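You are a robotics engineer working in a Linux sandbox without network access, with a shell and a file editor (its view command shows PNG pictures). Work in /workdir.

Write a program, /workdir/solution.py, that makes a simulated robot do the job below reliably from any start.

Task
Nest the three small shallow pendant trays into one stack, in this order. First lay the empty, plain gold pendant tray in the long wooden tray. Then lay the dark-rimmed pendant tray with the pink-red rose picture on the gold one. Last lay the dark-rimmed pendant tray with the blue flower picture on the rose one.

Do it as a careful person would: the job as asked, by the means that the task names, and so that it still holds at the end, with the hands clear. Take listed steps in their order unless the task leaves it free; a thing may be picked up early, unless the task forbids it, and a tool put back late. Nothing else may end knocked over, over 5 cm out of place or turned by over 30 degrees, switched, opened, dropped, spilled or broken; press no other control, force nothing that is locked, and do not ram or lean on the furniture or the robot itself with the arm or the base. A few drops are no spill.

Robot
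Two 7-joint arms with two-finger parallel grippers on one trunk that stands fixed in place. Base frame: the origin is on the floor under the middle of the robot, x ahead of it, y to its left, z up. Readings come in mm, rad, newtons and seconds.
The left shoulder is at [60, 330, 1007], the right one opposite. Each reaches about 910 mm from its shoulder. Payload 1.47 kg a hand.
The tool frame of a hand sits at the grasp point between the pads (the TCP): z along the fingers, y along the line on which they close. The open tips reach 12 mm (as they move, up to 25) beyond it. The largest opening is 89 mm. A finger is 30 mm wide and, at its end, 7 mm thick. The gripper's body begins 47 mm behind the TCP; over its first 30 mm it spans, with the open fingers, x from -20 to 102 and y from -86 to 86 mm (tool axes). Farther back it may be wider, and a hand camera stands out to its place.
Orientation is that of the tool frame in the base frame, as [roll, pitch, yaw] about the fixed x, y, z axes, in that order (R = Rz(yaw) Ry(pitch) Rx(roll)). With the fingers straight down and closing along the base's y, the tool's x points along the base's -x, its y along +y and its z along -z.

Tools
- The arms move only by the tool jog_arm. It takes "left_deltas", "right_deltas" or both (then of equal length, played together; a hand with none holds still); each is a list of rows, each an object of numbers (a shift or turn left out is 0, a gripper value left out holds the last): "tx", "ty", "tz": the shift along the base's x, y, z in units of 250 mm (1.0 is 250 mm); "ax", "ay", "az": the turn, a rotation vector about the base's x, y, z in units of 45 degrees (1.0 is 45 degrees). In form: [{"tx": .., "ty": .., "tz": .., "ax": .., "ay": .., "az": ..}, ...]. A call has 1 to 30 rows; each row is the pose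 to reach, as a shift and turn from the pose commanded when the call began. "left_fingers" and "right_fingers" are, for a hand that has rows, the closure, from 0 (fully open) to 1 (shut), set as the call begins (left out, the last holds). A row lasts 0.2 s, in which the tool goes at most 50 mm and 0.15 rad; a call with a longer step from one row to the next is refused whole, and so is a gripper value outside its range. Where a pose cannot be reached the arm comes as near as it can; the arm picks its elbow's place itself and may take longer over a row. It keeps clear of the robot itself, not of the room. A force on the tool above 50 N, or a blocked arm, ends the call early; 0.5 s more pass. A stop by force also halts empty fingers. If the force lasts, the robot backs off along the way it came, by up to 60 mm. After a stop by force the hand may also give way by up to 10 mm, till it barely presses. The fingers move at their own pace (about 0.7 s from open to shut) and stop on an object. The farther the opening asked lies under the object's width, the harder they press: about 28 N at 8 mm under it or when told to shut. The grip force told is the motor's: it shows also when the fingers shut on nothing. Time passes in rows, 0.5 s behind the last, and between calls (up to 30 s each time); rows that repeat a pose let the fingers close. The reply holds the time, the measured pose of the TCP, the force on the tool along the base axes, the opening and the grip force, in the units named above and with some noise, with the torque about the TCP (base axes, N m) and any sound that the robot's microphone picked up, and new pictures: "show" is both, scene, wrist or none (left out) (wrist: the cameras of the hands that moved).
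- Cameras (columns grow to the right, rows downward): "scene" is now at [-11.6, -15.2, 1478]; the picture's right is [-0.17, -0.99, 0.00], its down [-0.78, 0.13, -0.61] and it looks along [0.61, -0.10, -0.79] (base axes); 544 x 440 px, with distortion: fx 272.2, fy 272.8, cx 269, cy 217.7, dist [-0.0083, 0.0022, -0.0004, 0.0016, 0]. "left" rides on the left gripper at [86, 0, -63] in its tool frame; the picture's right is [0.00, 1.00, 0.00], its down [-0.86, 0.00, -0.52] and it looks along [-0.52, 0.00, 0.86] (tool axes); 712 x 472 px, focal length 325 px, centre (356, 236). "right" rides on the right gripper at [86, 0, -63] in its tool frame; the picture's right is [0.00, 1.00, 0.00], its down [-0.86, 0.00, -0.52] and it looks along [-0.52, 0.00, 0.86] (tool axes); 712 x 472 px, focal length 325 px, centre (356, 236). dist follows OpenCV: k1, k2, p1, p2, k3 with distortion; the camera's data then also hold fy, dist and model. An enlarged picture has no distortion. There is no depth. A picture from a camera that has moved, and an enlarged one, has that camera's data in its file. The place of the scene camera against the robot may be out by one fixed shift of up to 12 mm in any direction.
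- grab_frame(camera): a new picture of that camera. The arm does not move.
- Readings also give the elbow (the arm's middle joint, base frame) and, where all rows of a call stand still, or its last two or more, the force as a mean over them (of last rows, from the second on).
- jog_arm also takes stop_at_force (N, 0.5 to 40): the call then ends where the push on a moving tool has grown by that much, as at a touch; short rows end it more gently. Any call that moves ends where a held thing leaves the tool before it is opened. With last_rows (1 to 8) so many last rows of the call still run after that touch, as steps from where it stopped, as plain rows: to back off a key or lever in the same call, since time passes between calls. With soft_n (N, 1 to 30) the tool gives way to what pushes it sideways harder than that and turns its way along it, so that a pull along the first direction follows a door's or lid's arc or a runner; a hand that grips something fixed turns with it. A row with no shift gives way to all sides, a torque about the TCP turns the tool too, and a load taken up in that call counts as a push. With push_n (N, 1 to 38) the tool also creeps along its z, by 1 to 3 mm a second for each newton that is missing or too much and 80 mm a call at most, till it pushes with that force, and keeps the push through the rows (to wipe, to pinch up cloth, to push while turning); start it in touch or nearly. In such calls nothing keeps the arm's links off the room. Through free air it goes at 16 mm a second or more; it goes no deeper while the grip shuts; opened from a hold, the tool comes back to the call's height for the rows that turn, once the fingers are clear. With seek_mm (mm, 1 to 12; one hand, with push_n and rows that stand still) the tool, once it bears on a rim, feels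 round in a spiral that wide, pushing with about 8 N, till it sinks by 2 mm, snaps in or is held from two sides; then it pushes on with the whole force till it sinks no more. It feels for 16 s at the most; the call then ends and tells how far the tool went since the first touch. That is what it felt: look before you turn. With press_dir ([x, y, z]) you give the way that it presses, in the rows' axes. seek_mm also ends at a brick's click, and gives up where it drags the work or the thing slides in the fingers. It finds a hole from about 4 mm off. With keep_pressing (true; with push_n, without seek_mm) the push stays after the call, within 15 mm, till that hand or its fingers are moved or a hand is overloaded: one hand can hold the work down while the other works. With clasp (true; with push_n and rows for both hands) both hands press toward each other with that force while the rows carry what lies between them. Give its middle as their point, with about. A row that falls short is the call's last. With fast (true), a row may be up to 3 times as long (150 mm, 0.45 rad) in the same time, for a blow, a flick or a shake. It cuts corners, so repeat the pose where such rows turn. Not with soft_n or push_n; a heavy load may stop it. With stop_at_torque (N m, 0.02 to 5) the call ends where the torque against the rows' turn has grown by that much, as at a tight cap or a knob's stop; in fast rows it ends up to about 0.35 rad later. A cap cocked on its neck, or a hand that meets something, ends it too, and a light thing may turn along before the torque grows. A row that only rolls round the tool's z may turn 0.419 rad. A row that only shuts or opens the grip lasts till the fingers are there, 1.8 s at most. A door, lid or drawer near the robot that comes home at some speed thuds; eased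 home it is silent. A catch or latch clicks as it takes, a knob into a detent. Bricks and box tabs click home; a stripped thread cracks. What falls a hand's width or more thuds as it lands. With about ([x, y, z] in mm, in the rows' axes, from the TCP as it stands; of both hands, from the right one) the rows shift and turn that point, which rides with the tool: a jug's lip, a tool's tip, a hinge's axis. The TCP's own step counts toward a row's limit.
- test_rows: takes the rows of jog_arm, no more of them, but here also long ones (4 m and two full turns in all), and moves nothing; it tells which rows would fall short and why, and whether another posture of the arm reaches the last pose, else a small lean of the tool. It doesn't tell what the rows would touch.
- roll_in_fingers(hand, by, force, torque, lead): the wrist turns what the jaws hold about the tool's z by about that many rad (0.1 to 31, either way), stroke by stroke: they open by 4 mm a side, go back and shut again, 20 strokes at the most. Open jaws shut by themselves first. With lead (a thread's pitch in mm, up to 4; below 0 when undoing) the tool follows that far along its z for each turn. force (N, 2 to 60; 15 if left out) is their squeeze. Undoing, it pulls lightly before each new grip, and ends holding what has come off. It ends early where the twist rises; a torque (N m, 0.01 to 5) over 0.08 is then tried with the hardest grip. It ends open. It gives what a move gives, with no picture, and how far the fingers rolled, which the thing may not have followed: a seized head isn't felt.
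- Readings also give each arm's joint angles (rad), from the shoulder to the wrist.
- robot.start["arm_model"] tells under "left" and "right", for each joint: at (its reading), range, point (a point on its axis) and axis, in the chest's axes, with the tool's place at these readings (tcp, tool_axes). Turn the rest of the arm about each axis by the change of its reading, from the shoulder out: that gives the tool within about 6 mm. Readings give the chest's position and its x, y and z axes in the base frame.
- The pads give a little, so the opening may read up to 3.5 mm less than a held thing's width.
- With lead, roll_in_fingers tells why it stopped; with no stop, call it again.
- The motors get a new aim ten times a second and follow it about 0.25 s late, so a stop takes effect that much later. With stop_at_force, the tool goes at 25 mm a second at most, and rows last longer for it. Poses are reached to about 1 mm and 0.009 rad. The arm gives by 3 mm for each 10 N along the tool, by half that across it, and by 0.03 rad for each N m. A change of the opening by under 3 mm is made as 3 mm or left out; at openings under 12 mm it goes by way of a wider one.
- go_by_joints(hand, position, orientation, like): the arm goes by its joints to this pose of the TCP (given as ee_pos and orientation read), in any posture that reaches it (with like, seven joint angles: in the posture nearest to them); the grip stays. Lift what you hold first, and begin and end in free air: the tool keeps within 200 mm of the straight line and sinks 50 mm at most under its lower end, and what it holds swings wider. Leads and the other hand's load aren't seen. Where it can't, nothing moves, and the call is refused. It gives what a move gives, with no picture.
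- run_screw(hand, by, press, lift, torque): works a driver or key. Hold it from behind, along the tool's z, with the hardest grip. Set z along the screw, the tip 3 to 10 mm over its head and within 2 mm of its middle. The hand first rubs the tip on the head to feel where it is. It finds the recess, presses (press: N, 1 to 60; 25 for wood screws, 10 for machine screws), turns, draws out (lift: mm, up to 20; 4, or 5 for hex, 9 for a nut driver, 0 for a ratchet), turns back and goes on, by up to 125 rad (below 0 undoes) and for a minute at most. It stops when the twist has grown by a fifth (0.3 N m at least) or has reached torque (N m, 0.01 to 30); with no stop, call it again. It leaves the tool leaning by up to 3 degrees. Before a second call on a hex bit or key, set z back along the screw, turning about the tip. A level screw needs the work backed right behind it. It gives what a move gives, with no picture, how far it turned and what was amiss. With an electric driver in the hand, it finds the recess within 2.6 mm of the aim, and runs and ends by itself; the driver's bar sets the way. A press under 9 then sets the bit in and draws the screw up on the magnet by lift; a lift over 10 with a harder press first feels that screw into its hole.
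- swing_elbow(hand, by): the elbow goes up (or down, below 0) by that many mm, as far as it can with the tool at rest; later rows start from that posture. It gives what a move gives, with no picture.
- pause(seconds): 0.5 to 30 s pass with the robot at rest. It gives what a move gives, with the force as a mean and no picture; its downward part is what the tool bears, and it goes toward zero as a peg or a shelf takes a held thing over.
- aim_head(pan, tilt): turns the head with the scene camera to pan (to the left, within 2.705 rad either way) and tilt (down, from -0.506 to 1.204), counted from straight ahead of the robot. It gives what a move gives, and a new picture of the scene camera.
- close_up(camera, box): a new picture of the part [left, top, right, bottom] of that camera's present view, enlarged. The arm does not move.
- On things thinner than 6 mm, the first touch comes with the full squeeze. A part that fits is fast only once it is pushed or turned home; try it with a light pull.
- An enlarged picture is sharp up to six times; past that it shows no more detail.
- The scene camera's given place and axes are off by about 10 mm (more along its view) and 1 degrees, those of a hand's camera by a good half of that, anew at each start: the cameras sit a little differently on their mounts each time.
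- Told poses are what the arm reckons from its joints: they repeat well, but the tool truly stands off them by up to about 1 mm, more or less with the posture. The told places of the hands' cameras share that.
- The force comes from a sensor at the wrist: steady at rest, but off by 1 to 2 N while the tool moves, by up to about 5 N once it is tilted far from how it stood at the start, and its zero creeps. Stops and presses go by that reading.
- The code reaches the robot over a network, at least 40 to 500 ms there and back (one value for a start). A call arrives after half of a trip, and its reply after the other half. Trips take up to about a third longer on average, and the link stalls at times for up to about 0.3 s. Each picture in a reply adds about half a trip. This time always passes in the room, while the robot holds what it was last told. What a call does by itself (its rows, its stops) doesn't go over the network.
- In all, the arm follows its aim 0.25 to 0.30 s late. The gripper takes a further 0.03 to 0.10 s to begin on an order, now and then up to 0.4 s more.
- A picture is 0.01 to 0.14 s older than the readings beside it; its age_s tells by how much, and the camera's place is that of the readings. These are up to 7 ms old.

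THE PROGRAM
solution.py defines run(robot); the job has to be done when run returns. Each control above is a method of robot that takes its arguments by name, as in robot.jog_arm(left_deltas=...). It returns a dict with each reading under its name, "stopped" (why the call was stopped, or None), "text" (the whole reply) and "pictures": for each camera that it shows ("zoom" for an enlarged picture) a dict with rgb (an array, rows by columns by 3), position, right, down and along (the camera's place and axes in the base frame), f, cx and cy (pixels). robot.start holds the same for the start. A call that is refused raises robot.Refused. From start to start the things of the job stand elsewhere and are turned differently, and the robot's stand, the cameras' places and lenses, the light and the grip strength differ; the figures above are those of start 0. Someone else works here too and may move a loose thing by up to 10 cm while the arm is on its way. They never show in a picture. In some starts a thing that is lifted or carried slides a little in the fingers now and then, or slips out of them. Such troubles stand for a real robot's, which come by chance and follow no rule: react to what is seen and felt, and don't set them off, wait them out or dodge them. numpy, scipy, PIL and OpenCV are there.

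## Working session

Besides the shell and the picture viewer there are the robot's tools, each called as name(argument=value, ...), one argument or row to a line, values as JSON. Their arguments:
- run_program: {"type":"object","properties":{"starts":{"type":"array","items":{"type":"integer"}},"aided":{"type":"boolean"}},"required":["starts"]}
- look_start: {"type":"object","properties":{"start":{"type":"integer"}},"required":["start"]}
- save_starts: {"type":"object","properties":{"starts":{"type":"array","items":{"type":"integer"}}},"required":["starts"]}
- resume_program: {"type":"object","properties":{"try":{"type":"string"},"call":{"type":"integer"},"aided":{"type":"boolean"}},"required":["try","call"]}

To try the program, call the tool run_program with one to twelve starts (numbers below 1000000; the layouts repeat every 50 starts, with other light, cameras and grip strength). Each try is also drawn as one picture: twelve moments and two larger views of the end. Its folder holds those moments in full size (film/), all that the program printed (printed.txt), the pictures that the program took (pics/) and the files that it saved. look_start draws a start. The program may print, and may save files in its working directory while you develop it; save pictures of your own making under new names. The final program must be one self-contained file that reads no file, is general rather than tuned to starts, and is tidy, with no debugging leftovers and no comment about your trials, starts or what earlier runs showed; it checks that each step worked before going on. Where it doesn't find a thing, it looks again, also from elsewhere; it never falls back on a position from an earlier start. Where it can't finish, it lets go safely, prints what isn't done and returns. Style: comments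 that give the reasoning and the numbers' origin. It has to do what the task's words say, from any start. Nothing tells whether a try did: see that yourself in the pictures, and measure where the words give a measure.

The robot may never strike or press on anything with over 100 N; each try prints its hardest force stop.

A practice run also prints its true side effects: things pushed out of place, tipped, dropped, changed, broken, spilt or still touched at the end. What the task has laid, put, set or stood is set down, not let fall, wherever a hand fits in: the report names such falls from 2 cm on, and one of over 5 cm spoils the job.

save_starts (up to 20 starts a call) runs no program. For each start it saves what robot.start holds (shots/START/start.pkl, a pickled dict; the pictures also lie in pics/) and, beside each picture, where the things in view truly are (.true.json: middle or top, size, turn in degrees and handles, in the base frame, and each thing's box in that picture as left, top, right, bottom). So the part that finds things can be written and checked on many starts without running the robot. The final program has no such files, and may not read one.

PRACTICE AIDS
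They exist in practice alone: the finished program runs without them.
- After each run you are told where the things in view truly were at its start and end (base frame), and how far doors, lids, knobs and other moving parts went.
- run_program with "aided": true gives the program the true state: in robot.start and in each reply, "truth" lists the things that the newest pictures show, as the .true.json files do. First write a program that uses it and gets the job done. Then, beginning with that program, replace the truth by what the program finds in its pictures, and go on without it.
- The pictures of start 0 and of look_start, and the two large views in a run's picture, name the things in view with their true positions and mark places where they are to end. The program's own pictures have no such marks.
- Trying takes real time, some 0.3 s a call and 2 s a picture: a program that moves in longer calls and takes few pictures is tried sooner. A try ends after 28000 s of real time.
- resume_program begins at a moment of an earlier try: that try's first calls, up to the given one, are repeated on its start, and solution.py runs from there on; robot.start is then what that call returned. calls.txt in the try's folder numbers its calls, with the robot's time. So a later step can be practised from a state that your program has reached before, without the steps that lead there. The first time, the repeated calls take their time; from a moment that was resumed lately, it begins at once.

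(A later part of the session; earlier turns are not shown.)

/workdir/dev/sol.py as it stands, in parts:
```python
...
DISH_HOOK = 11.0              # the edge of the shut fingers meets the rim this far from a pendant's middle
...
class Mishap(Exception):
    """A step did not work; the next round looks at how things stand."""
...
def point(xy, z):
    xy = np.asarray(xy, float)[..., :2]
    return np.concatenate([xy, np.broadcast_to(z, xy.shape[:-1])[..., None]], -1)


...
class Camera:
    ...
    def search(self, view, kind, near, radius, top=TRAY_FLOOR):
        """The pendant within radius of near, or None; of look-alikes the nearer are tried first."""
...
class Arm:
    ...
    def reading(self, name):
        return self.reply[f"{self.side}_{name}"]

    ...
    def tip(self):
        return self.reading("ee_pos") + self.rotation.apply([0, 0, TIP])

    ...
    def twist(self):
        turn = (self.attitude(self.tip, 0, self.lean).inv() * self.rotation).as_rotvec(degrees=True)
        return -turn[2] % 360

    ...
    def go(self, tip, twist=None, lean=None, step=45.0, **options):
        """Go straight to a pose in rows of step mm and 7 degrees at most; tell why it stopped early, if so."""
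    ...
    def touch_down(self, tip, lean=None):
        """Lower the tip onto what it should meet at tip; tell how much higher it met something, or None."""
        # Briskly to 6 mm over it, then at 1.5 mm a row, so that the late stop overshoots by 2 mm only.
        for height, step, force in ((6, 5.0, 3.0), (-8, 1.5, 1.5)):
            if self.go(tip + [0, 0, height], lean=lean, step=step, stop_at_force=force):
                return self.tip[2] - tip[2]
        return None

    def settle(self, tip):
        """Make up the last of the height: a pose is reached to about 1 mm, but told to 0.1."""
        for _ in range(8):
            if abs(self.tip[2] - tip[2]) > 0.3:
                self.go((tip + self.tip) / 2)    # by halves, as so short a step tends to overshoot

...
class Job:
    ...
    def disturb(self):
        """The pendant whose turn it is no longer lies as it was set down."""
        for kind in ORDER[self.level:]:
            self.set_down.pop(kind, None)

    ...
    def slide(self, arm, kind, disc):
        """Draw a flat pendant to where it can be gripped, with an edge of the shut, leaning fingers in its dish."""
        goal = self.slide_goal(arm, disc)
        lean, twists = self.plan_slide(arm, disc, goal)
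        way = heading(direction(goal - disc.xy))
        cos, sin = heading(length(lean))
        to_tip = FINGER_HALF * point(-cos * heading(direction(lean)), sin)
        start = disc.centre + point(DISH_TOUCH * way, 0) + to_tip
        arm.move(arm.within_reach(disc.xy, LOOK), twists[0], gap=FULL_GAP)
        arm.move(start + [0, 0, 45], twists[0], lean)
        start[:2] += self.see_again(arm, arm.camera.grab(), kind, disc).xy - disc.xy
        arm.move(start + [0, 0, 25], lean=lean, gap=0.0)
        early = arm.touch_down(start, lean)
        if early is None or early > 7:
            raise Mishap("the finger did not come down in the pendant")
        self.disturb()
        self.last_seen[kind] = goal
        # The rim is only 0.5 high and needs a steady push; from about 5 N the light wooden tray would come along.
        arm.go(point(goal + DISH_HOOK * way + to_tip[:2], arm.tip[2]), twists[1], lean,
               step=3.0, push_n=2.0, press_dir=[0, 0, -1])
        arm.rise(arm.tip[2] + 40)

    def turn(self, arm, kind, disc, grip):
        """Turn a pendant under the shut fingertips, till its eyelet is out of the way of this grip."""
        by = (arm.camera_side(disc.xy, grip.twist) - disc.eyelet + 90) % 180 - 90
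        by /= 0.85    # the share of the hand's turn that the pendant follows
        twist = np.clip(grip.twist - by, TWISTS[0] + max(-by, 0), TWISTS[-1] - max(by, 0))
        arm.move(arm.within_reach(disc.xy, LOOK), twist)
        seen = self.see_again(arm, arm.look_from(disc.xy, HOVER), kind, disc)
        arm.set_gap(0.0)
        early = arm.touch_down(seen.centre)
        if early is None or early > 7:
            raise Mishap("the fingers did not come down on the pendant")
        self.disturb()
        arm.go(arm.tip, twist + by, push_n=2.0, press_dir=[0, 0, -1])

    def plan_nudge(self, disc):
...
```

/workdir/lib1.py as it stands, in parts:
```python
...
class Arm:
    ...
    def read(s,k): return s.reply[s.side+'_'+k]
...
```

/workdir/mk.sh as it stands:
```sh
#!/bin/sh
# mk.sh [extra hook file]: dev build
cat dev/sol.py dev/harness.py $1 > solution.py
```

run_program(
  starts=[114,117,105,214,150,151,152,153,157,158,160,161],
  aided=true,
)

```text
start 114: the program ran to its end; ended at 1416 s after 906 calls; force stops 1, the hardest at 50 N; side effects: none; picture: runs/029_start114/film.png
truly, at the start (base frame, mm): empty pendant tray middle [606.0, -24.0, 761.0], turned 140.0 degrees; work tray top [739.0, 61.0, 764.0], turned -87.0 degrees; rose pendant middle [644.0, 180.0, 761.0], turned 5.0 degrees; bluebell pendant middle [603.0, -195.0, 761.0], turned 19.0 degrees; wooden work tray middle [739.0, 61.0, 767.0], turned -87.0 degrees
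truly, at the end (base frame, mm): empty pendant tray middle [724.0, 100.0, 765.0], turned 157.0 degrees; work tray top [733.0, 43.0, 764.0], turned -93.0 degrees; rose pendant middle [726.0, 106.0, 768.0], turned -2.0 degrees; bluebell pendant middle [726.0, 105.0, 771.0], turned -14.0 degrees
truly, parts that move: punch drawer slides from 0 (shut) to 135 (open) mm: 0 at the start, 0 to 0 on the way, 0 at the end; punch lever turns from -18 (shut) to 8 (open) degrees: -18 at the start, -18 to -18 on the way, -18 at the end; punch ram slides from -18 (shut) to 8 (open) mm: -17.6 at the start, -17.6 to -17.6 on the way, -17.6 at the end
Looking again: dropped on purpose
Looking again: stopped in row 20 (left hand): the force on the tool changed by as much as was asked; the commanded pose now lies on the row's line, as far along as the tool got
Looking again: the gold pendant is not in the fingers
Looking again: the gold pendant is not where it was seen
Looking again: dropped on purpose
Looking again: stopped in row 13 (left hand): the force on the tool changed by as much as was asked; the commanded pose now lies on the row's line, as far along as the tool got
Looking again: stopped in row 12 (left hand): the force on the tool changed by as much as was asked; the commanded pose now lies on the row's line, as far along as the tool got
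Looking again: dropped on purpose
Looking again: dropped on purpose
Looking again: dropped on purpose
Looking again: the rose pendant does not lie as it was laid
Looking again: the gold pendant does not lie as it was laid
The three pendant trays are nested in the wooden tray.

start 117: the program ran to its end; ended at 495 s after 296 calls; force stops 0; side effects: none; picture: runs/029_start117/film.png
truly, at the start (base frame, mm): empty pendant tray middle [656.0, -163.0, 761.0], turned 148.0 degrees; work tray top [633.0, 43.0, 764.0], turned -74.0 degrees; rose pendant middle [492.0, 425.0, 761.0], turned 55.0 degrees; bluebell pendant middle [619.0, -344.0, 761.0], turned -124.0 degrees; wooden work tray middle [633.0, 43.0, 767.0], turned -74.0 degrees; navy backing disc middle [812.0, -91.0, 761.0], turned -90.0 degrees; flat glue brush middle [808.0, -285.0, 764.0], turned 73.0 degrees; ochre-inked charm middle [811.0, 47.0, 764.0], turned -52.0 degrees; ink-stained scrap paper middle [853.0, -35.0, 760.0], its own corners [[780.0, 48.0, 760.0], [779.0, -118.0, 763.0], [925.0, -119.0, 760.0], [926.0, 47.0, 763.0]], 100% lying open
truly, at the end (base frame, mm): empty pendant tray middle [641.0, 25.0, 765.0], turned -124.0 degrees; work tray top [636.0, 31.0, 764.0], turned -74.0 degrees; rose pendant middle [637.0, 32.0, 768.0], turned 10.0 degrees; bluebell pendant middle [639.0, 30.0, 771.0], turned -4.0 degrees; kraft price tag middle [752.0, 710.0, 760.0], turned -90.0 degrees; kraft price tag middle [755.0, 795.0, 760.0], turned -90.0 degrees; heat tool switch middle [830.0, -555.0, 814.0], slid to 0.0 (shut 0.0, open 10.0); plywood round middle [810.0, 590.0, 761.0], turned -50.0 degrees
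truly, parts that move: heat tool switch slides from 0 (shut) to 10 (open) mm: 0 at the start, 0 to 0 on the way, 0 at the end; punch drawer slides from 0 (shut) to 135 (open) mm: 0 at the start, 0 to 0 on the way, 0 at the end; punch lever turns from -18 (shut) to 8 (open) degrees: -18 at the start, -18 to -18 on the way, -18 at the end; punch ram slides from -18 (shut) to 8 (open) mm: -17.6 at the start, -17.6 to -17.6 on the way, -17.6 at the end
Looking again: dropped on purpose
Looking again: the rose pendant is not in the fingers
Looking again: the rose pendant is not in the fingers
Looking again: dropped on purpose
Looking again: the rose pendant is not in the fingers
Looking again: dropped on purpose
Looking again: the blue flower pendant is not in the fingers
The three pendant trays are nested in the wooden tray.

start 105: the program ran to its end; ended at 434 s after 338 calls; force stops 0; side effects: none; picture: runs/029_start105/film.png
truly, at the start (base frame, mm): empty pendant tray middle [778.0, -70.0, 761.0], turned -109.0 degrees; work tray top [619.0, 67.0, 764.0], turned -91.0 degrees; rose pendant middle [736.0, 218.0, 761.0], turned 30.0 degrees; bluebell pendant middle [539.0, -286.0, 761.0], turned -18.0 degrees; wooden work tray middle [619.0, 67.0, 767.0], turned -91.0 degrees; flat glue brush middle [858.0, -285.0, 764.0], turned 73.0 degrees; felt-faced presser middle [930.0, -335.0, 792.0], turned -90.0 degrees; navy backing disc middle [862.0, -90.0, 761.0], turned -90.0 degrees
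truly, at the end (base frame, mm): empty pendant tray middle [617.0, 69.0, 765.0], turned -154.0 degrees; work tray top [615.0, 70.0, 764.0], turned -92.0 degrees; rose pendant middle [618.0, 74.0, 768.0], turned -30.0 degrees; bluebell pendant middle [616.0, 75.0, 771.0], turned 2.0 degrees; kraft price tag middle [802.0, 710.0, 760.0], turned -90.0 degrees
truly, parts that move: punch drawer slides from 0 (shut) to 135 (open) mm: 0 at the start, 0 to 0 on the way, 0 at the end; punch lever turns from -18 (shut) to 8 (open) degrees: -18 at the start, -18 to -18 on the way, -18 at the end; punch ram slides from -18 (shut) to 8 (open) mm: -17.6 at the start, -17.6 to -17.6 on the way, -17.6 at the end
Looking again: dropped on purpose
Looking again: the rose pendant is not in the fingers
Looking again: dropped on purpose
Looking again: dropped on purpose
Looking again: stopped in row 18 (left hand): the force on the tool changed by as much as was asked; the commanded pose now lies on the row's line, as far along as the tool got
Looking again: dropped on purpose
Looking again: dropped on purpose
The three pendant trays are nested in the wooden tray.

start 214: the program ran to its end; ended at 811 s after 520 calls; force stops 0; side effects: none; picture: runs/029_start214/film.png
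truly, at the start (base frame, mm): empty pendant tray middle [606.0, -24.0, 761.0], turned 140.0 degrees; work tray top [739.0, 61.0, 764.0], turned -87.0 degrees; rose pendant middle [644.0, 180.0, 761.0], turned 5.0 degrees; bluebell pendant middle [603.0, -195.0, 761.0], turned 19.0 degrees; wooden work tray middle [739.0, 61.0, 767.0], turned -87.0 degrees
truly, at the end (base frame, mm): empty pendant tray middle [729.0, 100.0, 765.0], turned -152.0 degrees; work tray top [744.0, 42.0, 764.0], turned -87.0 degrees; rose pendant middle [729.0, 100.0, 768.0], turned -177.0 degrees; bluebell pendant middle [728.0, 100.0, 771.0], turned 165.0 degrees
truly, parts that move: punch drawer slides from 0 (shut) to 135 (open) mm: 0 at the start, 0 to 0 on the way, 0 at the end; punch lever turns from -18 (shut) to 8 (open) degrees: -18 at the start, -18 to -18 on the way, -18 at the end; punch ram slides from -18 (shut) to 8 (open) mm: -17.6 at the start, -17.6 to -17.6 on the way, -17.6 at the end
Looking again: dropped on purpose
Looking again: dropped on purpose
Looking again: dropped on purpose
Looking again: the gold pendant does not lie as it was laid
Looking again: the blue flower pendant is not in the fingers
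Looking again: dropped on purpose
The three pendant trays are nested in the wooden tray.

start 150: the program ran to its end; ended at 509 s after 339 calls; force stops 0; side effects: none; picture: runs/029_start150/film.png
truly, at the start (base frame, mm): empty pendant tray middle [608.0, -322.0, 761.0], turned 146.0 degrees; work tray top [633.0, 7.0, 764.0], turned 138.0 degrees; rose pendant middle [774.0, 250.0, 761.0], turned -66.0 degrees; bluebell pendant middle [711.0, -235.0, 761.0], turned -145.0 degrees; wooden work tray middle [633.0, 7.0, 767.0], turned 138.0 degrees
truly, at the end (base frame, mm): empty pendant tray middle [634.0, 7.0, 765.0], turned 85.0 degrees; work tray top [634.0, 9.0, 764.0], turned 139.0 degrees; rose pendant middle [636.0, 10.0, 768.0], turned 25.0 degrees; bluebell pendant middle [634.0, 9.0, 771.0], turned 46.0 degrees; kraft price tag middle [802.0, 710.0, 760.0], turned -90.0 degrees
truly, parts that move: punch drawer slides from 0 (shut) to 135 (open) mm: 0 at the start, 0 to 0 on the way, 0 at the end; punch lever turns from -18 (shut) to 8 (open) degrees: -18 at the start, -18 to -18 on the way, -18 at the end; punch ram slides from -18 (shut) to 8 (open) mm: -17.6 at the start, -17.6 to -17.6 on the way, -17.6 at the end
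Looking again: dropped on purpose
Looking again: the gold pendant is not in the fingers
Looking again: dropped on purpose
Looking again: dropped on purpose
Looking again: dropped on purpose
Looking again: dropped on purpose
Looking again: the blue flower pendant is not in the fingers
The three pendant trays are nested in the wooden tray.

start 151: the program ran to its end; ended at 534 s after 335 calls; force stops 0; side effects: none; picture: runs/029_start151/film.png
truly, at the start (base frame, mm): empty pendant tray middle [717.0, -260.0, 761.0], turned -11.0 degrees; work tray top [709.0, 223.0, 764.0], turned 1.0 degrees; rose pendant middle [600.0, 420.0, 761.0], turned -161.0 degrees; bluebell pendant middle [629.0, -319.0, 761.0], turned -154.0 degrees; wooden work tray middle [709.0, 223.0, 767.0], turned 1.0 degrees; ochre-inked charm middle [811.0, 47.0, 764.0], turned -52.0 degrees; punch lever middle [873.0, 385.0, 870.0], turned to -18.0 degrees (shut -18.0, open 8.0); punch drawer middle [832.0, 385.0, 770.0], slid to 0.0 (shut 0.0, open 135.0); punch ram middle [880.0, 385.0, 834.0], slid to -17.6 (shut -18.0, open 8.0); finished flower charm middle [893.0, 121.0, 764.0], turned -62.0 degrees; circle punch middle [860.0, 385.0, 810.0], turned -90.0 degrees; twine loop middle [914.0, 148.0, 761.0]; twine loop middle [920.0, 146.0, 761.0]; purple patterned card middle [795.0, 495.0, 760.0], turned -87.0 degrees; twine knot middle [933.0, 168.0, 763.0], turned -90.0 degrees; ink-stained scrap paper middle [853.0, -35.0, 760.0], its own corners [[780.0, 48.0, 760.0], [779.0, -118.0, 763.0], [925.0, -119.0, 760.0], [926.0, 47.0, 763.0]], 100% lying open
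truly, at the end (base frame, mm): empty pendant tray middle [703.0, 220.0, 765.0], turned 49.0 degrees; work tray top [707.0, 218.0, 764.0], turned 0.0 degrees; rose pendant middle [702.0, 215.0, 768.0], turned 116.0 degrees; bluebell pendant middle [710.0, 213.0, 771.0], turned -120.0 degrees; kraft price tag middle [752.0, 710.0, 760.0], turned -90.0 degrees; kraft price tag middle [755.0, 795.0, 760.0], turned -90.0 degrees; heat tool switch middle [830.0, -555.0, 814.0], slid to 0.0 (shut 0.0, open 10.0); plywood round middle [810.0, 590.0, 761.0], turned -50.0 degrees
truly, parts that move: punch lever turns from -18 (shut) to 8 (open) degrees: -18 at the start, -18 to -18 on the way, -18 at the end; punch drawer slides from 0 (shut) to 135 (open) mm: 0 at the start, 0 to 0 on the way, 0 at the end; punch ram slides from -18 (shut) to 8 (open) mm: -17.6 at the start, -17.6 to -17.6 on the way, -17.6 at the end; heat tool switch slides from 0 (shut) to 10 (open) mm: 0 at the start, 0 to 0 on the way, 0 at the end
Looking again: the gold pendant is not in the fingers
Looking again: dropped on purpose
Looking again: the rose pendant is not in the fingers
Looking again: the rose pendant is not in the fingers
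Looking again: dropped on purpose
Looking again: dropped on purpose
The three pendant trays are nested in the wooden tray.

start 152: the program ran to its end; ended at 698 s after 411 calls; force stops 0; side effects: none; picture: runs/029_start152/film.png
truly, at the start (base frame, mm): empty pendant tray middle [562.0, -82.0, 761.0], turned 167.0 degrees; work tray top [703.0, 70.0, 764.0], turned -100.0 degrees; rose pendant middle [766.0, 389.0, 761.0], turned 40.0 degrees; bluebell pendant middle [729.0, -193.0, 761.0], turned -53.0 degrees; wooden work tray middle [703.0, 70.0, 767.0], turned -100.0 degrees; ochre-inked charm middle [861.0, 97.0, 764.0], turned -52.0 degrees
truly, at the end (base frame, mm): empty pendant tray middle [719.0, 84.0, 765.0], turned 158.0 degrees; work tray top [717.0, 82.0, 764.0], turned -102.0 degrees; rose pendant middle [722.0, 91.0, 768.0], turned -44.0 degrees; bluebell pendant middle [720.0, 93.0, 771.0], turned 11.0 degrees; kraft price tag middle [802.0, 760.0, 760.0], turned -90.0 degrees
truly, parts that move: punch lever turns from -18 (shut) to 8 (open) degrees: -18 at the start, -18 to -18 on the way, -18 at the end; punch ram slides from -18 (shut) to 8 (open) mm: -17.6 at the start, -17.6 to -17.6 on the way, -17.6 at the end; punch drawer slides from 0 (shut) to 135 (open) mm: 0 at the start, 0 to 0 on the way, 0 at the end
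Looking again: dropped on purpose
Looking again: dropped on purpose
Looking again: dropped on purpose
Looking again: the rose pendant is not in the fingers
Looking again: the rose pendant is not in the fingers
Looking again: dropped on purpose
Looking again: dropped on purpose
The three pendant trays are nested in the wooden tray.

start 153: the program ran to its end; ended at 571 s after 441 calls; force stops 0; side effects: none; picture: runs/029_start153/film.png
truly, at the start (base frame, mm): empty pendant tray middle [740.0, -309.0, 761.0], turned -172.0 degrees; work tray top [680.0, -72.0, 764.0], turned -84.0 degrees; rose pendant middle [716.0, 113.0, 761.0], turned 93.0 degrees; bluebell pendant middle [538.0, -422.0, 761.0], turned -72.0 degrees; wooden work tray middle [680.0, -72.0, 767.0], turned -84.0 degrees
truly, at the end (base frame, mm): empty pendant tray middle [680.0, -66.0, 765.0], turned 32.0 degrees; work tray top [684.0, -66.0, 764.0], turned -84.0 degrees; rose pendant middle [680.0, -65.0, 768.0], turned 30.0 degrees; bluebell pendant middle [657.0, -94.0, 765.0], turned -33.0 degrees; kraft price tag middle [802.0, 710.0, 760.0], turned -90.0 degrees
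truly, parts that move: heat tool switch slides from 0 (shut) to 10 (open) mm: 0 at the start, 0 to 0 on the way, 0 at the end; punch lever turns from -18 (shut) to 8 (open) degrees: -18 at the start, -18 to -18 on the way, -18 at the end; punch drawer slides from 0 (shut) to 135 (open) mm: 0 at the start, 0 to 0 on the way, 0 at the end; punch ram slides from -18 (shut) to 8 (open) mm: -17.6 at the start, -17.6 to -17.6 on the way, -17.6 at the end
Looking again: dropped on purpose
Looking again: the gold pendant is not in the fingers
Looking again: the rose pendant is not in the fingers
Looking again: dropped on purpose
Looking again: the blue flower pendant is not in the fingers
Looking again: dropped on purpose
Not finished, as the blue flower pendant cannot be got from where it lies. Still to be laid: blue flower.

start 157: the program ran to its end; ended at 719 s after 459 calls; force stops 0; side effects: none; picture: runs/029_start157/film.png
truly, at the start (base frame, mm): empty pendant tray middle [630.0, -391.0, 761.0], turned -142.0 degrees; work tray top [633.0, 131.0, 764.0], turned -62.0 degrees; rose pendant middle [685.0, 405.0, 761.0], turned -25.0 degrees; bluebell pendant middle [677.0, -313.0, 761.0], turned 3.0 degrees; wooden work tray middle [633.0, 131.0, 767.0], turned -62.0 degrees
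truly, at the end (base frame, mm): empty pendant tray middle [646.0, 126.0, 765.0], turned -23.0 degrees; work tray top [639.0, 134.0, 764.0], turned -63.0 degrees; rose pendant middle [644.0, 127.0, 768.0], turned 28.0 degrees; bluebell pendant middle [644.0, 126.0, 771.0], turned 22.0 degrees; kraft price tag middle [802.0, 710.0, 760.0], turned -90.0 degrees
truly, parts that move: heat tool switch slides from 0 (shut) to 10 (open) mm: 0 at the start, 0 to 0 on the way, 0 at the end; punch lever turns from -18 (shut) to 8 (open) degrees: -18 at the start, -18 to -18 on the way, -18 at the end; punch drawer slides from 0 (shut) to 135 (open) mm: 0 at the start, 0 to 0 on the way, 0 at the end; punch ram slides from -18 (shut) to 8 (open) mm: -17.6 at the start, -17.6 to -17.6 on the way, -17.6 at the end
Looking again: dropped on purpose
Looking again: dropped on purpose
Looking again: dropped on purpose
Looking again: dropped on purpose
Looking again: the blue flower pendant is not in the fingers
Looking again: dropped on purpose
Looking again: stopped in row 19 (left hand): the force on the tool changed by as much as was asked; the commanded pose now lies on the row's line, as far along as the tool got
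Looking again: the rose pendant does not lie as it was laid
The three pendant trays are nested in the wooden tray.

start 158: the program ran to its end; ended at 456 s after 296 calls; force stops 0; side effects: none; picture: runs/029_start158/film.png
truly, at the start (base frame, mm): empty pendant tray middle [652.0, -338.0, 761.0], turned -49.0 degrees; work tray top [600.0, -29.0, 764.0], turned -4.0 degrees; rose pendant middle [560.0, 308.0, 761.0], turned 109.0 degrees; bluebell pendant middle [569.0, -232.0, 761.0], turned 104.0 degrees; wooden work tray middle [600.0, -29.0, 767.0], turned -4.0 degrees; flat glue brush middle [808.0, -285.0, 764.0], turned 73.0 degrees; navy backing disc middle [812.0, -91.0, 761.0], turned -90.0 degrees; felt-faced presser middle [880.0, -335.0, 792.0], turned -90.0 degrees; lid middle [925.0, -255.0, 830.0], turned -90.0 degrees; decoupage glue jar middle [925.0, -255.0, 796.0], turned -90.0 degrees; ink-stained scrap paper middle [853.0, -35.0, 760.0], its own corners [[780.0, 48.0, 760.0], [779.0, -118.0, 763.0], [925.0, -119.0, 760.0], [926.0, 47.0, 763.0]], 100% lying open; ochre-inked charm middle [811.0, 47.0, 764.0], turned -52.0 degrees
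truly, at the end (base frame, mm): empty pendant tray middle [606.0, -29.0, 765.0], turned -94.0 degrees; work tray top [601.0, -33.0, 764.0], turned -6.0 degrees; rose pendant middle [597.0, -31.0, 768.0], turned 99.0 degrees; bluebell pendant middle [605.0, -31.0, 771.0], turned -113.0 degrees; kraft price tag middle [752.0, 710.0, 760.0], turned -90.0 degrees; kraft price tag middle [755.0, 795.0, 760.0], turned -90.0 degrees; heat tool switch middle [830.0, -555.0, 814.0], slid to 0.0 (shut 0.0, open 10.0); plywood round middle [810.0, 590.0, 761.0], turned -50.0 degrees
truly, parts that move: heat tool switch slides from 0 (shut) to 10 (open) mm: 0 at the start, 0 to 0 on the way, 0 at the end; punch drawer slides from 0 (shut) to 135 (open) mm: 0 at the start, 0 to 0 on the way, 0 at the end; punch lever turns from -18 (shut) to 8 (open) degrees: -18 at the start, -18 to -18 on the way, -18 at the end; punch ram slides from -18 (shut) to 8 (open) mm: -17.6 at the start, -17.6 to -17.6 on the way, -17.6 at the end
Looking again: dropped on purpose
Looking again: the gold pendant is not in the fingers
Looking again: dropped on purpose
Looking again: dropped on purpose
Looking again: the blue flower pendant is not in the fingers
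Looking again: dropped on purpose
Looking again: the blue flower pendant is not in the fingers
Looking again: the blue flower pendant is not in the fingers
The three pendant trays are nested in the wooden tray.

start 160: the program ran to its end; ended at 595 s after 379 calls; force stops 0; side effects: none; picture: runs/029_start160/film.png
truly, at the start (base frame, mm): empty pendant tray middle [506.0, -107.0, 761.0], turned -71.0 degrees; work tray top [627.0, 158.0, 764.0], turned -73.0 degrees; rose pendant middle [611.0, 390.0, 761.0], turned -102.0 degrees; bluebell pendant middle [702.0, -241.0, 761.0], turned 109.0 degrees; flat glue brush middle [808.0, -235.0, 764.0], turned 73.0 degrees; navy backing disc middle [812.0, -41.0, 761.0], turned -90.0 degrees; wooden work tray middle [627.0, 158.0, 767.0], turned -73.0 degrees; felt-faced presser middle [880.0, -285.0, 792.0], turned -90.0 degrees; lid middle [925.0, -205.0, 830.0], turned -90.0 degrees; ink-stained scrap paper middle [853.0, 15.0, 760.0], its own corners [[780.0, 98.0, 760.0], [779.0, -68.0, 763.0], [925.0, -69.0, 760.0], [926.0, 97.0, 763.0]], 100% lying open; decoupage glue jar middle [925.0, -205.0, 796.0], turned -90.0 degrees; ochre-inked charm middle [811.0, 97.0, 764.0], turned -52.0 degrees
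truly, at the end (base frame, mm): empty pendant tray middle [631.0, 198.0, 765.0], turned 10.0 degrees; work tray top [631.0, 166.0, 764.0], turned -73.0 degrees; rose pendant middle [634.0, 191.0, 768.0], turned -161.0 degrees; bluebell pendant middle [633.0, 191.0, 771.0], turned -174.0 degrees; kraft price tag middle [752.0, 760.0, 760.0], turned -90.0 degrees; kraft price tag middle [755.0, 845.0, 760.0], turned -90.0 degrees; plywood round middle [810.0, 640.0, 761.0], turned -50.0 degrees; purple patterned card middle [795.0, 545.0, 760.0], turned -87.0 degrees
truly, parts that move: heat tool switch slides from 0 (shut) to 10 (open) mm: 0 at the start, 0 to 0 on the way, 0 at the end; punch lever turns from -18 (shut) to 8 (open) degrees: -18 at the start, -18 to -18 on the way, -18 at the end; punch drawer slides from 0 (shut) to 135 (open) mm: 0 at the start, 0 to 0 on the way, 0 at the end; punch ram slides from -18 (shut) to 8 (open) mm: -17.6 at the start, -17.6 to -17.6 on the way, -17.6 at the end
Looking again: dropped on purpose
Looking again: dropped on purpose
Looking again: dropped on purpose
Looking again: dropped on purpose
Looking again: dropped on purpose
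The three pendant trays are nested in the wooden tray.

start 161: the program ran to its end; ended at 704 s after 415 calls; force stops 0; side effects: none; picture: runs/029_start161/film.png
truly, at the start (base frame, mm): empty pendant tray middle [517.0, 11.0, 761.0], turned -115.0 degrees; work tray top [594.0, 178.0, 764.0], turned -169.0 degrees; rose pendant middle [687.0, 323.0, 761.0], turned -141.0 degrees; bluebell pendant middle [561.0, -208.0, 761.0], turned 109.0 degrees; wooden work tray middle [594.0, 178.0, 767.0], turned -169.0 degrees; navy backing disc middle [812.0, -90.0, 761.0], turned -90.0 degrees; ochre-inked charm middle [811.0, 47.0, 764.0], turned -52.0 degrees
truly, at the end (base frame, mm): empty pendant tray middle [589.0, 166.0, 765.0], turned -40.0 degrees; work tray top [607.0, 177.0, 764.0], turned -169.0 degrees; rose pendant middle [582.0, 163.0, 768.0], turned 105.0 degrees; bluebell pendant middle [583.0, 162.0, 771.0], turned 110.0 degrees; kraft price tag middle [752.0, 710.0, 760.0], turned -90.0 degrees; kraft price tag middle [755.0, 795.0, 760.0], turned -90.0 degrees; heat tool switch middle [830.0, -555.0, 814.0], slid to 0.0 (shut 0.0, open 10.0); plywood round middle [810.0, 590.0, 761.0], turned -50.0 degrees
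truly, parts that move: heat tool switch slides from 0 (shut) to 10 (open) mm: 0 at the start, 0 to 0 on the way, 0 at the end; punch lever turns from -18 (shut) to 8 (open) degrees: -18 at the start, -18 to -18 on the way, -18 at the end; punch drawer slides from 0 (shut) to 135 (open) mm: 0 at the start, 0 to 0 on the way, 0 at the end; punch ram slides from -18 (shut) to 8 (open) mm: -17.6 at the start, -17.6 to -17.6 on the way, -17.6 at the end
Looking again: dropped on purpose
Looking again: the gold pendant is not in the fingers
Looking again: dropped on purpose
Looking again: dropped on purpose
Looking again: the rose pendant is not in the fingers
Looking again: dropped on purpose
Looking again: dropped on purpose
The three pendant trays are nested in the wooden tray.
```

```bash
cd /workdir && python b2.py 029_start114 029_start153 | cut -c1-170; grep -n '^      #' runs/029_start114/debug.txt | grep -v 'as much as was asked\|changed by as mu' | grep -i 'stopp\|force' | cut -c1-260
```

```text
===== 029_start114
 surve
 calib#22 l e 608,-21 t0 z763 e230 T739,61,-87 pick_0 td-1.7 DROP
#39 l e 704,158 t12 z779 e208 T739,61,-87 pick_0 !"stopped in row 20 left hand
#51 l e 700,157 t16 z779 e208 T739,61,-87 nudge h764.5
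#62 l e 706,165 t16 z778 e212 T739,61,-87 nudge h774.2
#72 l e 705,168 t0 z767 e215 T739,61,-87 slide >725,152 td-4.8
#86 l e 721,157 t0 z767 e215 T739,61,-87 pick_0 td-0.1 !gold is not in fingers
#101 l e 718,160 t1 z767 e218 T739,61,-87 slide >726,136 td-3.2
#116 l e 727,139 t0 z767 e218 T739,61,-87 pick_0 td-2.2 lay low726,119 td-0.1
#134 l e 724,117 t0 z767 e248 T743,57,-87 !gold is not where it was see
#145 l e 755,84 t0 z767 e246 T743,57,-87 laid=True
#153 l r 644,176 t0 z763 e95 T743,57,-87 pick_0 td-1.7 DROP
#169 l r 775,77 t9 z774 e103 T744,57,-87 nudge h767.5
#184 l r 774,71 t8 z773 e109 T744,57,-87 nudge h767.5
#194 l r 777,62 t6 z772 e118 T744,57,-87 nudge h767.5 !"stopped in row 13 left hand
#203 l r 779,62 t4 z772 e118 T744,57,-87 nudge h767.5
#214 l r 777,62 t6 z772 e118 T744,57,-87 slide >721,22 td0.5
#228 l r 741,34 t6 z771 e117 T723,40,-90 nudge h764.5 !"stopped in row 12 left hand
#237 l r 741,35 t6 z771 e117 T723,40,-90 nudge h764.5
#247 l r 752,36 t0 z767 e112 T723,41,-90 slide >700,-20 td0.2
 calib#279 r r 700,-20 t0 z767 e112 T723,41,-90 pick_0 td0.4 low625,-20 td0.1
#302 l r 618,-17 t1 z763 e116 T724,43,-90 pick_0 td-1.4 DROP
#319 l r 705,68 t8 z773 e124 T724,43,-90 nudge h767.5
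#331 l r 697,73 t7 z772 e122 T724,43,-90 nudge h767.5
#348 l r 692,80 t5 z771 e119 T724,43,-90 nudge h767.5
#358 l r 692,83 t1 z767 e120 T724,43,-90 slide >712,127 td-2.0
#372 l r 712,125 t0 z767 e120 T724,43,-90 pick_0 td-1.8 lay low714,60 td-0.4
#398 l r 716,62 t0 z770 e56 T724,42,-90 laid=True
#410 r b 605,-198 t0 z763 e109 T724,42,-90 pick_0 td0.4 low595,-110 td0.0
#433 l b 596,-110 t0 z763 e118 T724,42,-90 pick_0 td-1.9 DROP
#450 l b 698,77 t15 z777 e121 T724,42,-90 nudge h770.5
#462 l b 692,84 t1 z767 e121 T724,42,-90 slide >712,124 td-2.0
#476 l b 712,122 t0 z767 e120 T724,42,-90 pick_0 td-1.9 DROP
#493 l b 694,58 t12 z775 e128 T727,44,-91 nudge h770.5
#507 l b 693,42 t3 z770 e121 T727,44,-91 slide >701,2 td-2.0
#535 l b 700,0 t3 z770 e123 T727,44,-91 slide >700,-16 td-1.6
#553 r b 699,-17 t0 z767 e124 T727,44,-91 slide >703,-45 td-0.6
#567 r b 703,-45 t0 z767 e124 T727,44,-91 pick_0 td0.2 low625,-45 td0.0
#589 l b 626,-45 t1 z763 e130 T728,46,-91 pick_0 td-1.8 lay low625,-45 td-0.1 !rose does not lie as it was 
 calib#628 l r 725,5 t0 z770 e64 T728,46,-91 slide >701,5 td0.2
#642 l r 712,6 t0 z770 e63 T728,46,-91 slide >700,30 td-0.6
#656 l r 706,19 t0 z770 e63 T728,46,-91 slide >702,-17 td0.3
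#680 l r 704,3 t8 z774 e64 T728,45,-91 nudge h767.5
#699 r r 698,-13 t5 z771 e72 T728,45,-91 nudge h767.5
#711 r r 697,-22 t0 z767 e74 T728,45,-91 slide >701,-46 td-0.8
#725 r r 700,-44 t0 z767 e74 T728,45,-91 turn td-1.2
#739 r r 701,-41 t0 z767 e17 T728,45,-91 pick_0 td2.2 low630,25 td-1.9
#761 l r 635,26 t0 z763 e24 T728,45,-91 pick_0 td-1.9 lay low630,30 td-0.2 !gold does not lie as it was 
 calib#800 l e 720,7 t1 z767 e247 T728,45,-91 slide >724,95 td-4.1
#815 l e 724,92 t1 z767 e246 T728,45,-91 pick_0 td-2.0 lay low725,105 td0.1
#833 l e 727,104 t1 z767 e247 T733,43,-93 laid=True
#841 l r 632,28 t0 z763 e64 T733,43,-93 pick_0 td-2.1 lay low725,104 td-0.5
#864 l r 726,103 t0 z770 e88 T733,43,-93 laid=True
#872 l b 626,-43 t0 z763 e76 T733,43,-93 pick_0 td-1.7 lay oh2.5 low725,101 td-0.6
#895 l b 726,101 t0 z773 e76 T733,43,-93 oh4.1 laid=True
===== 029_start153
 surve
 calib#22 r e 738,-305 t0 z763 e278 T680,-72,-84 pick_0 td0.1 DROP
#38 r e 651,-125 t0 z767 e257 T680,-72,-84 slide >679,-125 td-1.8
#53 r e 654,-123 t0 z767 e257 T680,-72,-84 turn td-1.7
#67 r e 656,-124 t0 z767 e212 T680,-72,-84 pick_0 td-0.1 lay low679,-71 !gold is not in fingers
#82 r e 681,-70 t0 z767 e150 T679,-70,-85 pick_0 td-0.2 lay low678,-69 td0.1
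#100 r e 678,-69 t0 z767 e121 T684,-66,-84 laid=True
 calib#126 l r 721,113 t0 z763 e183 T684,-66,-84 pick_0 td0.3 low600,105 td0.1
#148 r r 599,106 t0 z763 e189 T684,-66,-84 pick_0 td0.0
#167 r r 610,78 t27 z778 e185 T684,-66,-84 pick_0 low600,105 td-0.2
#185 r r 597,111 t0 z763 e157 T684,-66,-84 pick_0 td0.0 DROP
#202 r r 683,-64 t0 z770 e135 T684,-66,-84 pick_1 lay low680,-69 td-0.4
#225 r r 679,-68 t0 z770 e120 T684,-66,-84 laid=True
#233 r b 534,-422 t0 z763 e18 T684,-66,-84 pick_0 td0.1
#249 r b 547,-380 t0 z763 e18 T684,-66,-84 pick_0 td0.0 DROP
#265 r b 646,-84 t21 z781 e37 T684,-66,-84 nudge h774.2
#279 r b 652,-93 t0 z767 e57 T684,-66,-84 slide >684,-133 td-0.4
#297 r b 653,-94 t0 z767 e57 T684,-66,-84 slide >681,-130 td-1.0
#314 r b 653,-94 t0 z767 e57 T684,-66,-84 slide >681,-130 td-0.6
#331 r b 653,-94 t0 z767 e57 T684,-66,-84 slide >681,-130 td-0.9
#348 r b 653,-94 t0 z767 e57 T684,-66,-84 slide >681,-130 td-0.7
#365 r b 653,-95 t0 z767 e57 T684,-66,-84 slide >681,-131 td-0.9
#382 r b 654,-95 t0 z767 e57 T684,-66,-84 slide >682,-131 td-0.5
#399 r b 654,-95 t0 z767 e57 T684,-66,-84 slide >682,-131 td-0.7
#416 r b 655,-97 t0 z767 e57 T684,-66,-84 slide >683,-129 td-0.9
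#433 r b 655,-96 t0 z767 e57 T684,-66,-84
452:      #329 l t515 12 [718.8  51.8 766.6] F [0.2, -0.6, 0.1] gap 0.0 q [0.3, 1.1, 0.3, 0.8, -0.3, 1.2, -1.9] stopped in row 6 (left hand): the force on the tool passed its limit at 50 N (th
```

```bash
cd /workdir && sed -n 440,456p runs/029_start114/debug.txt | cut -c1-250; grep -n '^ *329\b' runs/029_start114/calls.txt | cut -c1-600; echo; awk '/#279 /{f=1} /#315 /{f=0} f' runs/029_start153/debug.txt | cut -c1-200 | head -60
```

```text
>> measure_tray (left)
      #322 l t497 2 [690.3  96.6 960.4] F [-0.3, 0.1, -1.0] gap 88.4 q [0.5, 0.8, -0.3, 0.8, 0.2, 1.5, 2.2] 
   measure_tray  -> None Tray([723.  46.] 90.0) TRUE empt [720.8  57.6] z767 t0 e243; tray [724.0, 43.0, 764.0] -90.0; rose [705.2  66.7] z773 t9 e124; blue [ 604.3 -198.8] z763 t0 e109
     plan_grip (left, Disc([705.2  68.4 769.2] tilt 8.8 eye 124.0), False, 2) -> None 
>> nudge (left, Disc([705.2  68.4 769.2] tilt 8.8 eye 124.0))
     plan_nudge (Disc([705.2  68.4 769.2] tilt 8.8 eye 124.0)) -> [[724.5  45.4 767.5]
 [709.7  63.  767.5]] 
      #324 l t502 19 [693.2  77.3 924.1] F [-0.2, -0.3, 0.0] gap 88.4 q [0.4, 0.9, 0.0, 0.8, -0.0, 1.5, 0.1] 
      #325 l t507 18 [694.8  58.6 890.6] F [0.0, -0.3, -0.2] gap 88.4 q [0.2, 0.9, 0.4, 0.8, -0.3, 1.4, -1.9] 
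      #326 l t509 3 [724.6  44.5 800.2] F [-0.3, -0.2, -0.3] gap 0.0 q [0.3, 1.2, 0.3, 0.7, -0.3, 1.3, -1.9] 
      #327 l t512 12 [723.6  45.4 765. ] F [-0.5, -0.3, -0.3] gap 0.0 q [0.3, 1.2, 0.3, 0.7, -0.3, 1.2, -1.9] 
      #328 l t513 1 [724.3  45.4 766.3] F [0.0, -0.2, -0.4] gap 0.0 q [0.3, 1.2, 0.3, 0.7, -0.3, 1.3, -1.9] 
      #329 l t515 12 [718.8  51.8 766.6] F [0.2, -0.6, 0.1] gap 0.0 q [0.3, 1.1, 0.3, 0.8, -0.3, 1.2, -1.9] stopped in row 6 (left hand): the force on the tool passed its limit at 50 N (th
>> locate (rose)
      #330 l t516 3 [718.6  51.8 799.4] F [0.0, -0.4, -0.4] gap 0.0 q [0.3, 1.1, 0.3, 0.8, -0.3, 1.3, -1.9] 
      #331 l t518 3 [700.3  70.4 889.9] F [-0.3, -0.3, -0.3] gap 88.8 q [0.2, 0.9, 0.3, 0.8, -0.3, 1.4, -1.9] 
     measure (view, rose, Disc([695.7  73.9 764. ] tilt 0.0 eye None)) -> Disc([696.6  72.7 768.5] tilt 7.8 eye 124.0) #333
329:329 515.0 s jog_arm

      #279 r t366 3 [644.9 -82.9 890.1] F [0.4, -0.1, -0.1] gap 88.8 q [0.2, 0.6, 0.4, 1.3, -0.2, 1.2, 2.8] 
     measure (view, blue flower, Disc([652.6 -91.7 764. ] tilt 0.0 eye None)) -> Disc([652.1 -92.8 766.8] tilt 0.5 eye 40.0) #281
   locate  -> (right, Disc([652.1 -92.8 766.8] tilt 0.5 eye 40.0)) obst ([846.1  45.2], [682.1 -66.8]) TRUE empt [681.1 -69.4] z767 t0 e122; tray [684.0, -66.0, 764.0] -84.0; rose [682.  -68.5] z770 t
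>> measure_tray (right)
      #282 r t367 2 [ 651.8 -103.6  961.4] F [0.9, -0.2, 0.5] gap 88.8 q [0.1, 0.6, 0.3, 1.2, -0.2, 1.4, 2.8] 
   measure_tray  -> None Tray([684. -66.] 95.8) TRUE empt [681.1 -69.4] z767 t0 e122; tray [684.0, -66.0, 764.0] -84.0; rose [682.  -68.5] z770 t0 e120; blue [652.8 -93.4] z767 t0 e57
     plan_grip (right, Disc([652.1 -92.8 766.8] tilt 0.5 eye 40.0), False, 2) -> None 
>> slide (right, blue flower, Disc([652.1 -92.8 766.8] tilt 0.5 eye 40.0))
     slide_goal (right, Disc([652.1 -92.8 766.8] tilt 0.5 eye 40.0)) -> [ 684.1 -132.8] 
     plan_slide (right, Disc([652.1 -92.8 766.8] tilt 0.5 eye 40.0), [ 684.1 -132.8]) -> ([  8.  -23.7], [266.2 270.8]) 
      #284 r t372 18 [651.9 -97.8 923.1] F [0.6, -0.4, 0.7] gap 88.8 q [-0.1, 0.7, 0.7, 1.2, -0.5, 1.3, 0.8] 
      #285 r t376 17 [651.6 -92.7 890.2] F [1.2, 0.1, 0.4] gap 88.8 q [-0.2, 0.9, 1.0, 1.3, -0.7, 1.4, -1.1] 
      #286 r t378 4 [652.1 -85.3 818.6] F [0.5, -0.5, 1.4] gap 88.8 q [-0.5, 1.1, 1.1, 1.4, -0.6, 1.1, -1.3] 
     measure (view, blue flower, Disc([652.1 -92.8 766.8] tilt 0.5 eye 40.0)) -> Disc([651.9 -92.2 767.7] tilt 0.8 eye 56.0) #288
      #289 r t380 1 [652.5 -85.3 798.5] F [-0.3, -0.2, 1.4] gap 0.0 q [-0.5, 1.1, 1.1, 1.4, -0.6, 1.1, -1.3] 
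      #290 r t381 4 [651.1 -84.5 778.5] F [-0.3, -0.6, 2.2] gap 0.0 q [-0.4, 1.2, 1.1, 1.4, -0.6, 1.1, -1.3] 
      #291 r t383 9 [651.4 -84.5 772.7] F [-0.2, -0.3, 2.4] gap 0.0 q [-0.4, 1.2, 1.1, 1.4, -0.6, 1.1, -1.3] stopped in row 6 (right hand): the force on the tool changed by as much as was a
     touch_down ([651.9 -84.8 773.1], [  8.  -23.7]) -> -0.4 
      #292 r t387 19 [ 686.9 -128.3  771.6] F [0.1, -0.2, 1.9] gap 0.0 q [-0.4, 1.2, 1.1, 1.2, -0.6, 1.2, -1.5] 
      #293 r t388 3 [ 686.6 -129.1  811.9] F [-0.1, -0.1, 1.6] gap 0.0 q [-0.4, 1.2, 1.1, 1.2, -0.6, 1.2, -1.4] 
>> locate (blue flower)
      #294 r t390 4 [ 684.2 -132.2  889.7] F [1.1, 0.3, 0.7] gap 88.8 q [-0.2, 0.9, 1.0, 1.2, -0.7, 1.4, -1.3] 
     measure (view, blue flower, Disc([652.1 -92.8 764. ] tilt 0.0 eye None)) -> Disc([653.2 -93.3 767. ] tilt 1.1 eye 56.0) #296
      #297 r t391 2 [653.4 -93.2 890.5] F [1.1, 0.3, 0.1] gap 88.8 q [-0.2, 0.9, 1.0, 1.3, -0.7, 1.4, -1.2] 
     measure (view, blue flower, Disc([651.2 -92.3 764. ] tilt 0.0 eye None)) -> Disc([653.1 -93.6 767.1] tilt 0.4 eye 56.0) #299
   locate  -> (right, Disc([653.1 -93.6 767.1] tilt 0.4 eye 56.0)) obst ([681.1 -69.6]) TRUE empt [681.1 -69.4] z767 t0 e122; tray [684.0, -66.0, 764.0] -84.0; rose [682.  -68.5] z770 t0 e120; blue [6
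>> measure_tray (right)
      #300 r t394 3 [657.8 -24.6 960.1] F [1.1, 0.2, 0.1] gap 88.8 q [0.1, 1.0, 1.0, 0.7, -0.7, 1.7, -1.3] 
   measure_tray  -> None Tray([682. -64.] 95.2) TRUE empt [681.1 -69.4] z767 t0 e122; tray [684.0, -66.0, 764.0] -84.0; rose [682.  -68.5] z770 t0 e120; blue [653.8 -94.4] z767 t0 e57
     plan_grip (right, Disc([653.1 -93.6 767.1] tilt 0.4 eye 56.0), False, 5) -> None 
>> slide (right, blue flower, Disc([653.1 -93.6 767.1] tilt 0.4 eye 56.0))
     slide_goal (right, Disc([653.1 -93.6 767.1] tilt 0.4 eye 56.0)) -> [ 681.1 -129.6] 
     plan_slide (right, Disc([653.1 -93.6 767.1] tilt 0.4 eye 56.0), [ 681.1 -129.6]) -> ([ 11.7 -22.1], [275.5 279.7]) 
      #302 r t397 3 [653.2 -92.6 890.5] F [0.8, 0.3, 0.7] gap 88.8 q [-0.2, 0.9, 1.0, 1.3, -0.7, 1.4, -1.3] 
      #303 r t399 4 [651.1 -87.3 817.9] F [-0.2, -0.9, 2.2] gap 88.8 q [-0.4, 1.1, 1.1, 1.3, -0.6, 1.3, -1.5] 
     measure (view, blue flower, Disc([653.1 -93.6 767.1] tilt 0.4 eye 56.0)) -> Disc([652.6 -93.5 767.8] tilt 0.8 eye 40.0) #305
      #306 r t400 1 [650.7 -86.8 798.3] F [-0.2, -0.2, 2.2] gap 0.0 q [-0.4, 1.2, 1.1, 1.3, -0.6, 1.2, -1.5] 
      #307 r t402 4 [650.3 -87.4 778.8] F [-0.2, -0.5, 2.2] gap 0.0 q [-0.4, 1.2, 1.1, 1.3, -0.6, 1.2, -1.5] 
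      #308 r t404 9 [650.4 -87.3 772.5] F [-0.4, -0.2, 2.3] gap 0.0 q [-0.4, 1.2, 1.1, 1.3, -0.6, 1.2, -1.5] stopped in row 7 (right hand): the force on the tool changed by as much as was a
     touch_down ([650.5 -87.  773.5], [ 11.7 -22.1]) -> -1.0 
      #309 r t408 17 [ 681.5 -126.2  772.8] F [0.0, 0.1, 2.3] gap 0.0 q [-0.4, 1.2, 1.0, 1.1, -0.6, 1.3, -1.6] 
      #310 r t409 3 [ 681.4 -126.5  812.4] F [0.0, -0.1, 1.3] gap 0.0 q [-0.4, 1.2, 1.1, 1.1, -0.5, 1.3, -1.6] 
>> locate (blue flower)
      #311 r t410 4 [ 681.5 -130.6  889.9] F [0.9, -0.5, -0.1] gap 88.8 q [-0.2, 0.9, 0.9, 1.2, -0.7, 1.4, -1.4] 
     measure (view, blue flower, Disc([652.1 -91.1 764. ] tilt 0.0 eye None)) -> Disc([653.4 -93.3 767.1] tilt 0.9 eye 56.0) #313
      #314 r t412 2 [652.7 -92.7 889.9] F [0.7, 0.0, 0.1] gap 88.8 q [-0.2, 0.9, 1.0, 1.3, -0.7, 1.4, -1.4] 
     measure (view, blue flower, Disc([652.9 -92.3 764. ] tilt 0.0 eye None)) -> Disc([653.3 -93.6 766.9] tilt 0.5 eye 40.0) #316
   locate  -> (right, Disc([653.3 -93.6 766.9] tilt 0.5 eye 40.0)) obst ([681.3 -69.6]) TRUE empt [682.1 -69.4] z767 t0 e122; tray [684.0, -66.0, 764.0] -84.0; rose [682.  -68.5] z770 t0 e120; blue [6
>> measure_tray (right)
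      #317 r t414 3 [655.8 -21.2 960.5] F [0.5, 0.4, 0.2] gap 88.8 q [0.1, 1.0, 0.9, 0.7, -0.7, 1.7, -1.5] 
   measure_tray  -> None Tray([683. -64.] 95.8) TRUE empt [682.1 -69.4] z767 t0 e122; tray [684.0, -66.0, 764.0] -84.0; rose [682.  -68.5] z770 t0 e120; blue [653.8 -94.4] z767 t0 e57
     plan_grip (right, Disc([653.3 -93.6 766.9] tilt 0.5 eye 40.0), False, inf) -> None 
>> slide (right, blue flower, Disc([653.3 -93.6 766.9] tilt 0.5 eye 40.0))
     slide_goal (right, Disc([653.3 -93.6 766.9] tilt 0.5 eye 40.0)) -> [ 681.3 -129.6] 
     plan_slide (right, Disc([653.3 -93.6 766.9] tilt 0.5 eye 40.0), [ 681.3 -129.6]) -> ([ 11.7 -22.1], [275.5 279.7]) 
      #319 r t417 3 [653.3 -93.2 888.7] F [0.8, -0.2, 0.3] gap 88.8 q [-0.2, 0.9, 1.0, 1.3, -0.7, 1.4, -1.3] 
      #320 r t418 4 [651.3 -85.5 820.9] F [-0.1, 0.5, 2.7] gap 88.8 q [-0.4, 1.1, 1.1, 1.2, -0.5, 1.3, -1.5] 
     measure (view, blue flower, Disc([653.3 -93.6 766.9] tilt 0.5 eye 40.0)) -> Disc([653.1 -93.6 767.9] tilt 0.8 eye 40.0) #322
      #323 r t420 1 [651.  -89.  796.4] F [0.0, -0.4, 1.8] gap 0.0 q [-0.4, 1.1, 1.1, 1.3, -0.5, 1.2, -1.5] 
      #324 r t422 4 [651.4 -87.3 778.8] F [0.1, -0.3, 2.5] gap 0.0 q [-0.4, 1.2, 1.0, 1.3, -0.5, 1.2, -1.5] 
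```

```bash
cd /workdir && for f in $(grep -l 'passed its limit' runs/*/debug.txt); do python - $f <<'E'
import sys,re
ctx=''
for l in open(sys.argv[1]):
    if l.startswith('>>'): ctx=l.strip()[:70]
    if 'passed its limit' in l: print(sys.argv[1][5:-10],ctx,re.search(r'#\d+.*?\]',l).group(0),re.search(r'at (\d+) N',l).group(0))
E
done; grep -h -c '>> nudge' runs/0[12]*/debug.txt | paste -sd+ | bc; python - <<'E'
import glob,re,numpy as np
# free-air z force before each slide's touch
v=[]
for f in sorted(glob.glob('/workdir/runs/02*/debug.txt')):
    L=open(f).read().split('\n'); ctx=''
    for i,l in enumerate(L):
        if l.startswith('>>'): ctx=l.split()[1]
        if ctx in('slide','turn') and 'touch_down' in l:
            try: v.append((ctx=='slide',float(re.search(r'F \[.*?, .*?, (.*?)\]',L[i-3]).group(1))))
            except Exception: pass
v=np.array(v)
for k in (1,0): print(k,(v[:,0]==k).sum(),np.percentile(v[v[:,0]==k,1],[0,5,25,50,75,95,100]))
E
```

```text
016_start12 >> pick_up (left, blue flower, Disc([667.3  28.5 766.6] tilt 0.4 eye 0 #37 l t666 1 [668.3  31.3 766.9] at 67 N
029_start114 >> nudge (left, Disc([705.2  68.4 769.2] tilt 8.8 eye 124.0)) #329 l t515 12 [718.8  51.8 766.6] at 50 N
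1 122 [-1.1   -0.6   -0.2    0.1    0.4    1.795  2.2  ]
0 14 [-0.3   -0.235 -0.1    0.05   0.25   0.7    0.7  ]Traceback (most recent call last):
  File "<stdin>", line 5, in <module>
AttributeError: 'NoneType' object has no attribute 'group'
bash: bc: command not found
```

```bash
cd /workdir && python - <<'E'
p='dev/sol.py'; s=open(p).read()
def rep(a,b):
    global s
    assert s.count(a)==1,(s.count(a),a)
    s=s.replace(a,b)
rep('''    def settle(self, tip):''','''    def rub(self, tip, end, twist, lean=None, step=45.0):
        """Touch down on a pendant at tip, and bear on it while going to the place end and to this twist."""
        # A pendant's rim is only 0.5 high and needs a steady 2 N; from about 5 N the light wooden tray would
        # come along. The force is told up to 5 N off, so those count from what is told in free air.
        push = max(self.reading("force")[2] + 2.0, 1.0)
        early = self.touch_down(tip, lean)
        if early is None or early > 7:
            raise Mishap("the fingers did not come down on the pendant")
        self.go(point(end, self.tip[2]), twist, lean, step, push_n=float(push), press_dir=[0, 0, -1])

    def settle(self, tip):''')
rep('''        early = arm.touch_down(start, lean)
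        if early is None or early > 7:
            raise Mishap("the finger did not come down in the pendant")
        self.disturb()
        self.last_seen[kind] = goal
        # The rim is only 0.5 high and needs a steady push; from about 5 N the light wooden tray would come along.
        arm.go(point(goal + DISH_HOOK * way + to_tip[:2], arm.tip[2]), twists[1], lean,
               step=3.0, push_n=2.0, press_dir=[0, 0, -1])
''','''        arm.rub(start, goal + DISH_HOOK * way + to_tip[:2], twists[1], lean, step=3.0)
        self.disturb()
        self.last_seen[kind] = goal
''')
rep('''        early = arm.touch_down(seen.centre)
        if early is None or early > 7:
            raise Mishap("the fingers did not come down on the pendant")
        self.disturb()
        arm.go(arm.tip, twist + by, push_n=2.0, press_dir=[0, 0, -1])
''','''        arm.rub(seen.centre, seen.xy, twist + by)
        self.disturb()
''')
open(p,'w').write(s)
E
./mk.sh
```

```text
(no output)
```

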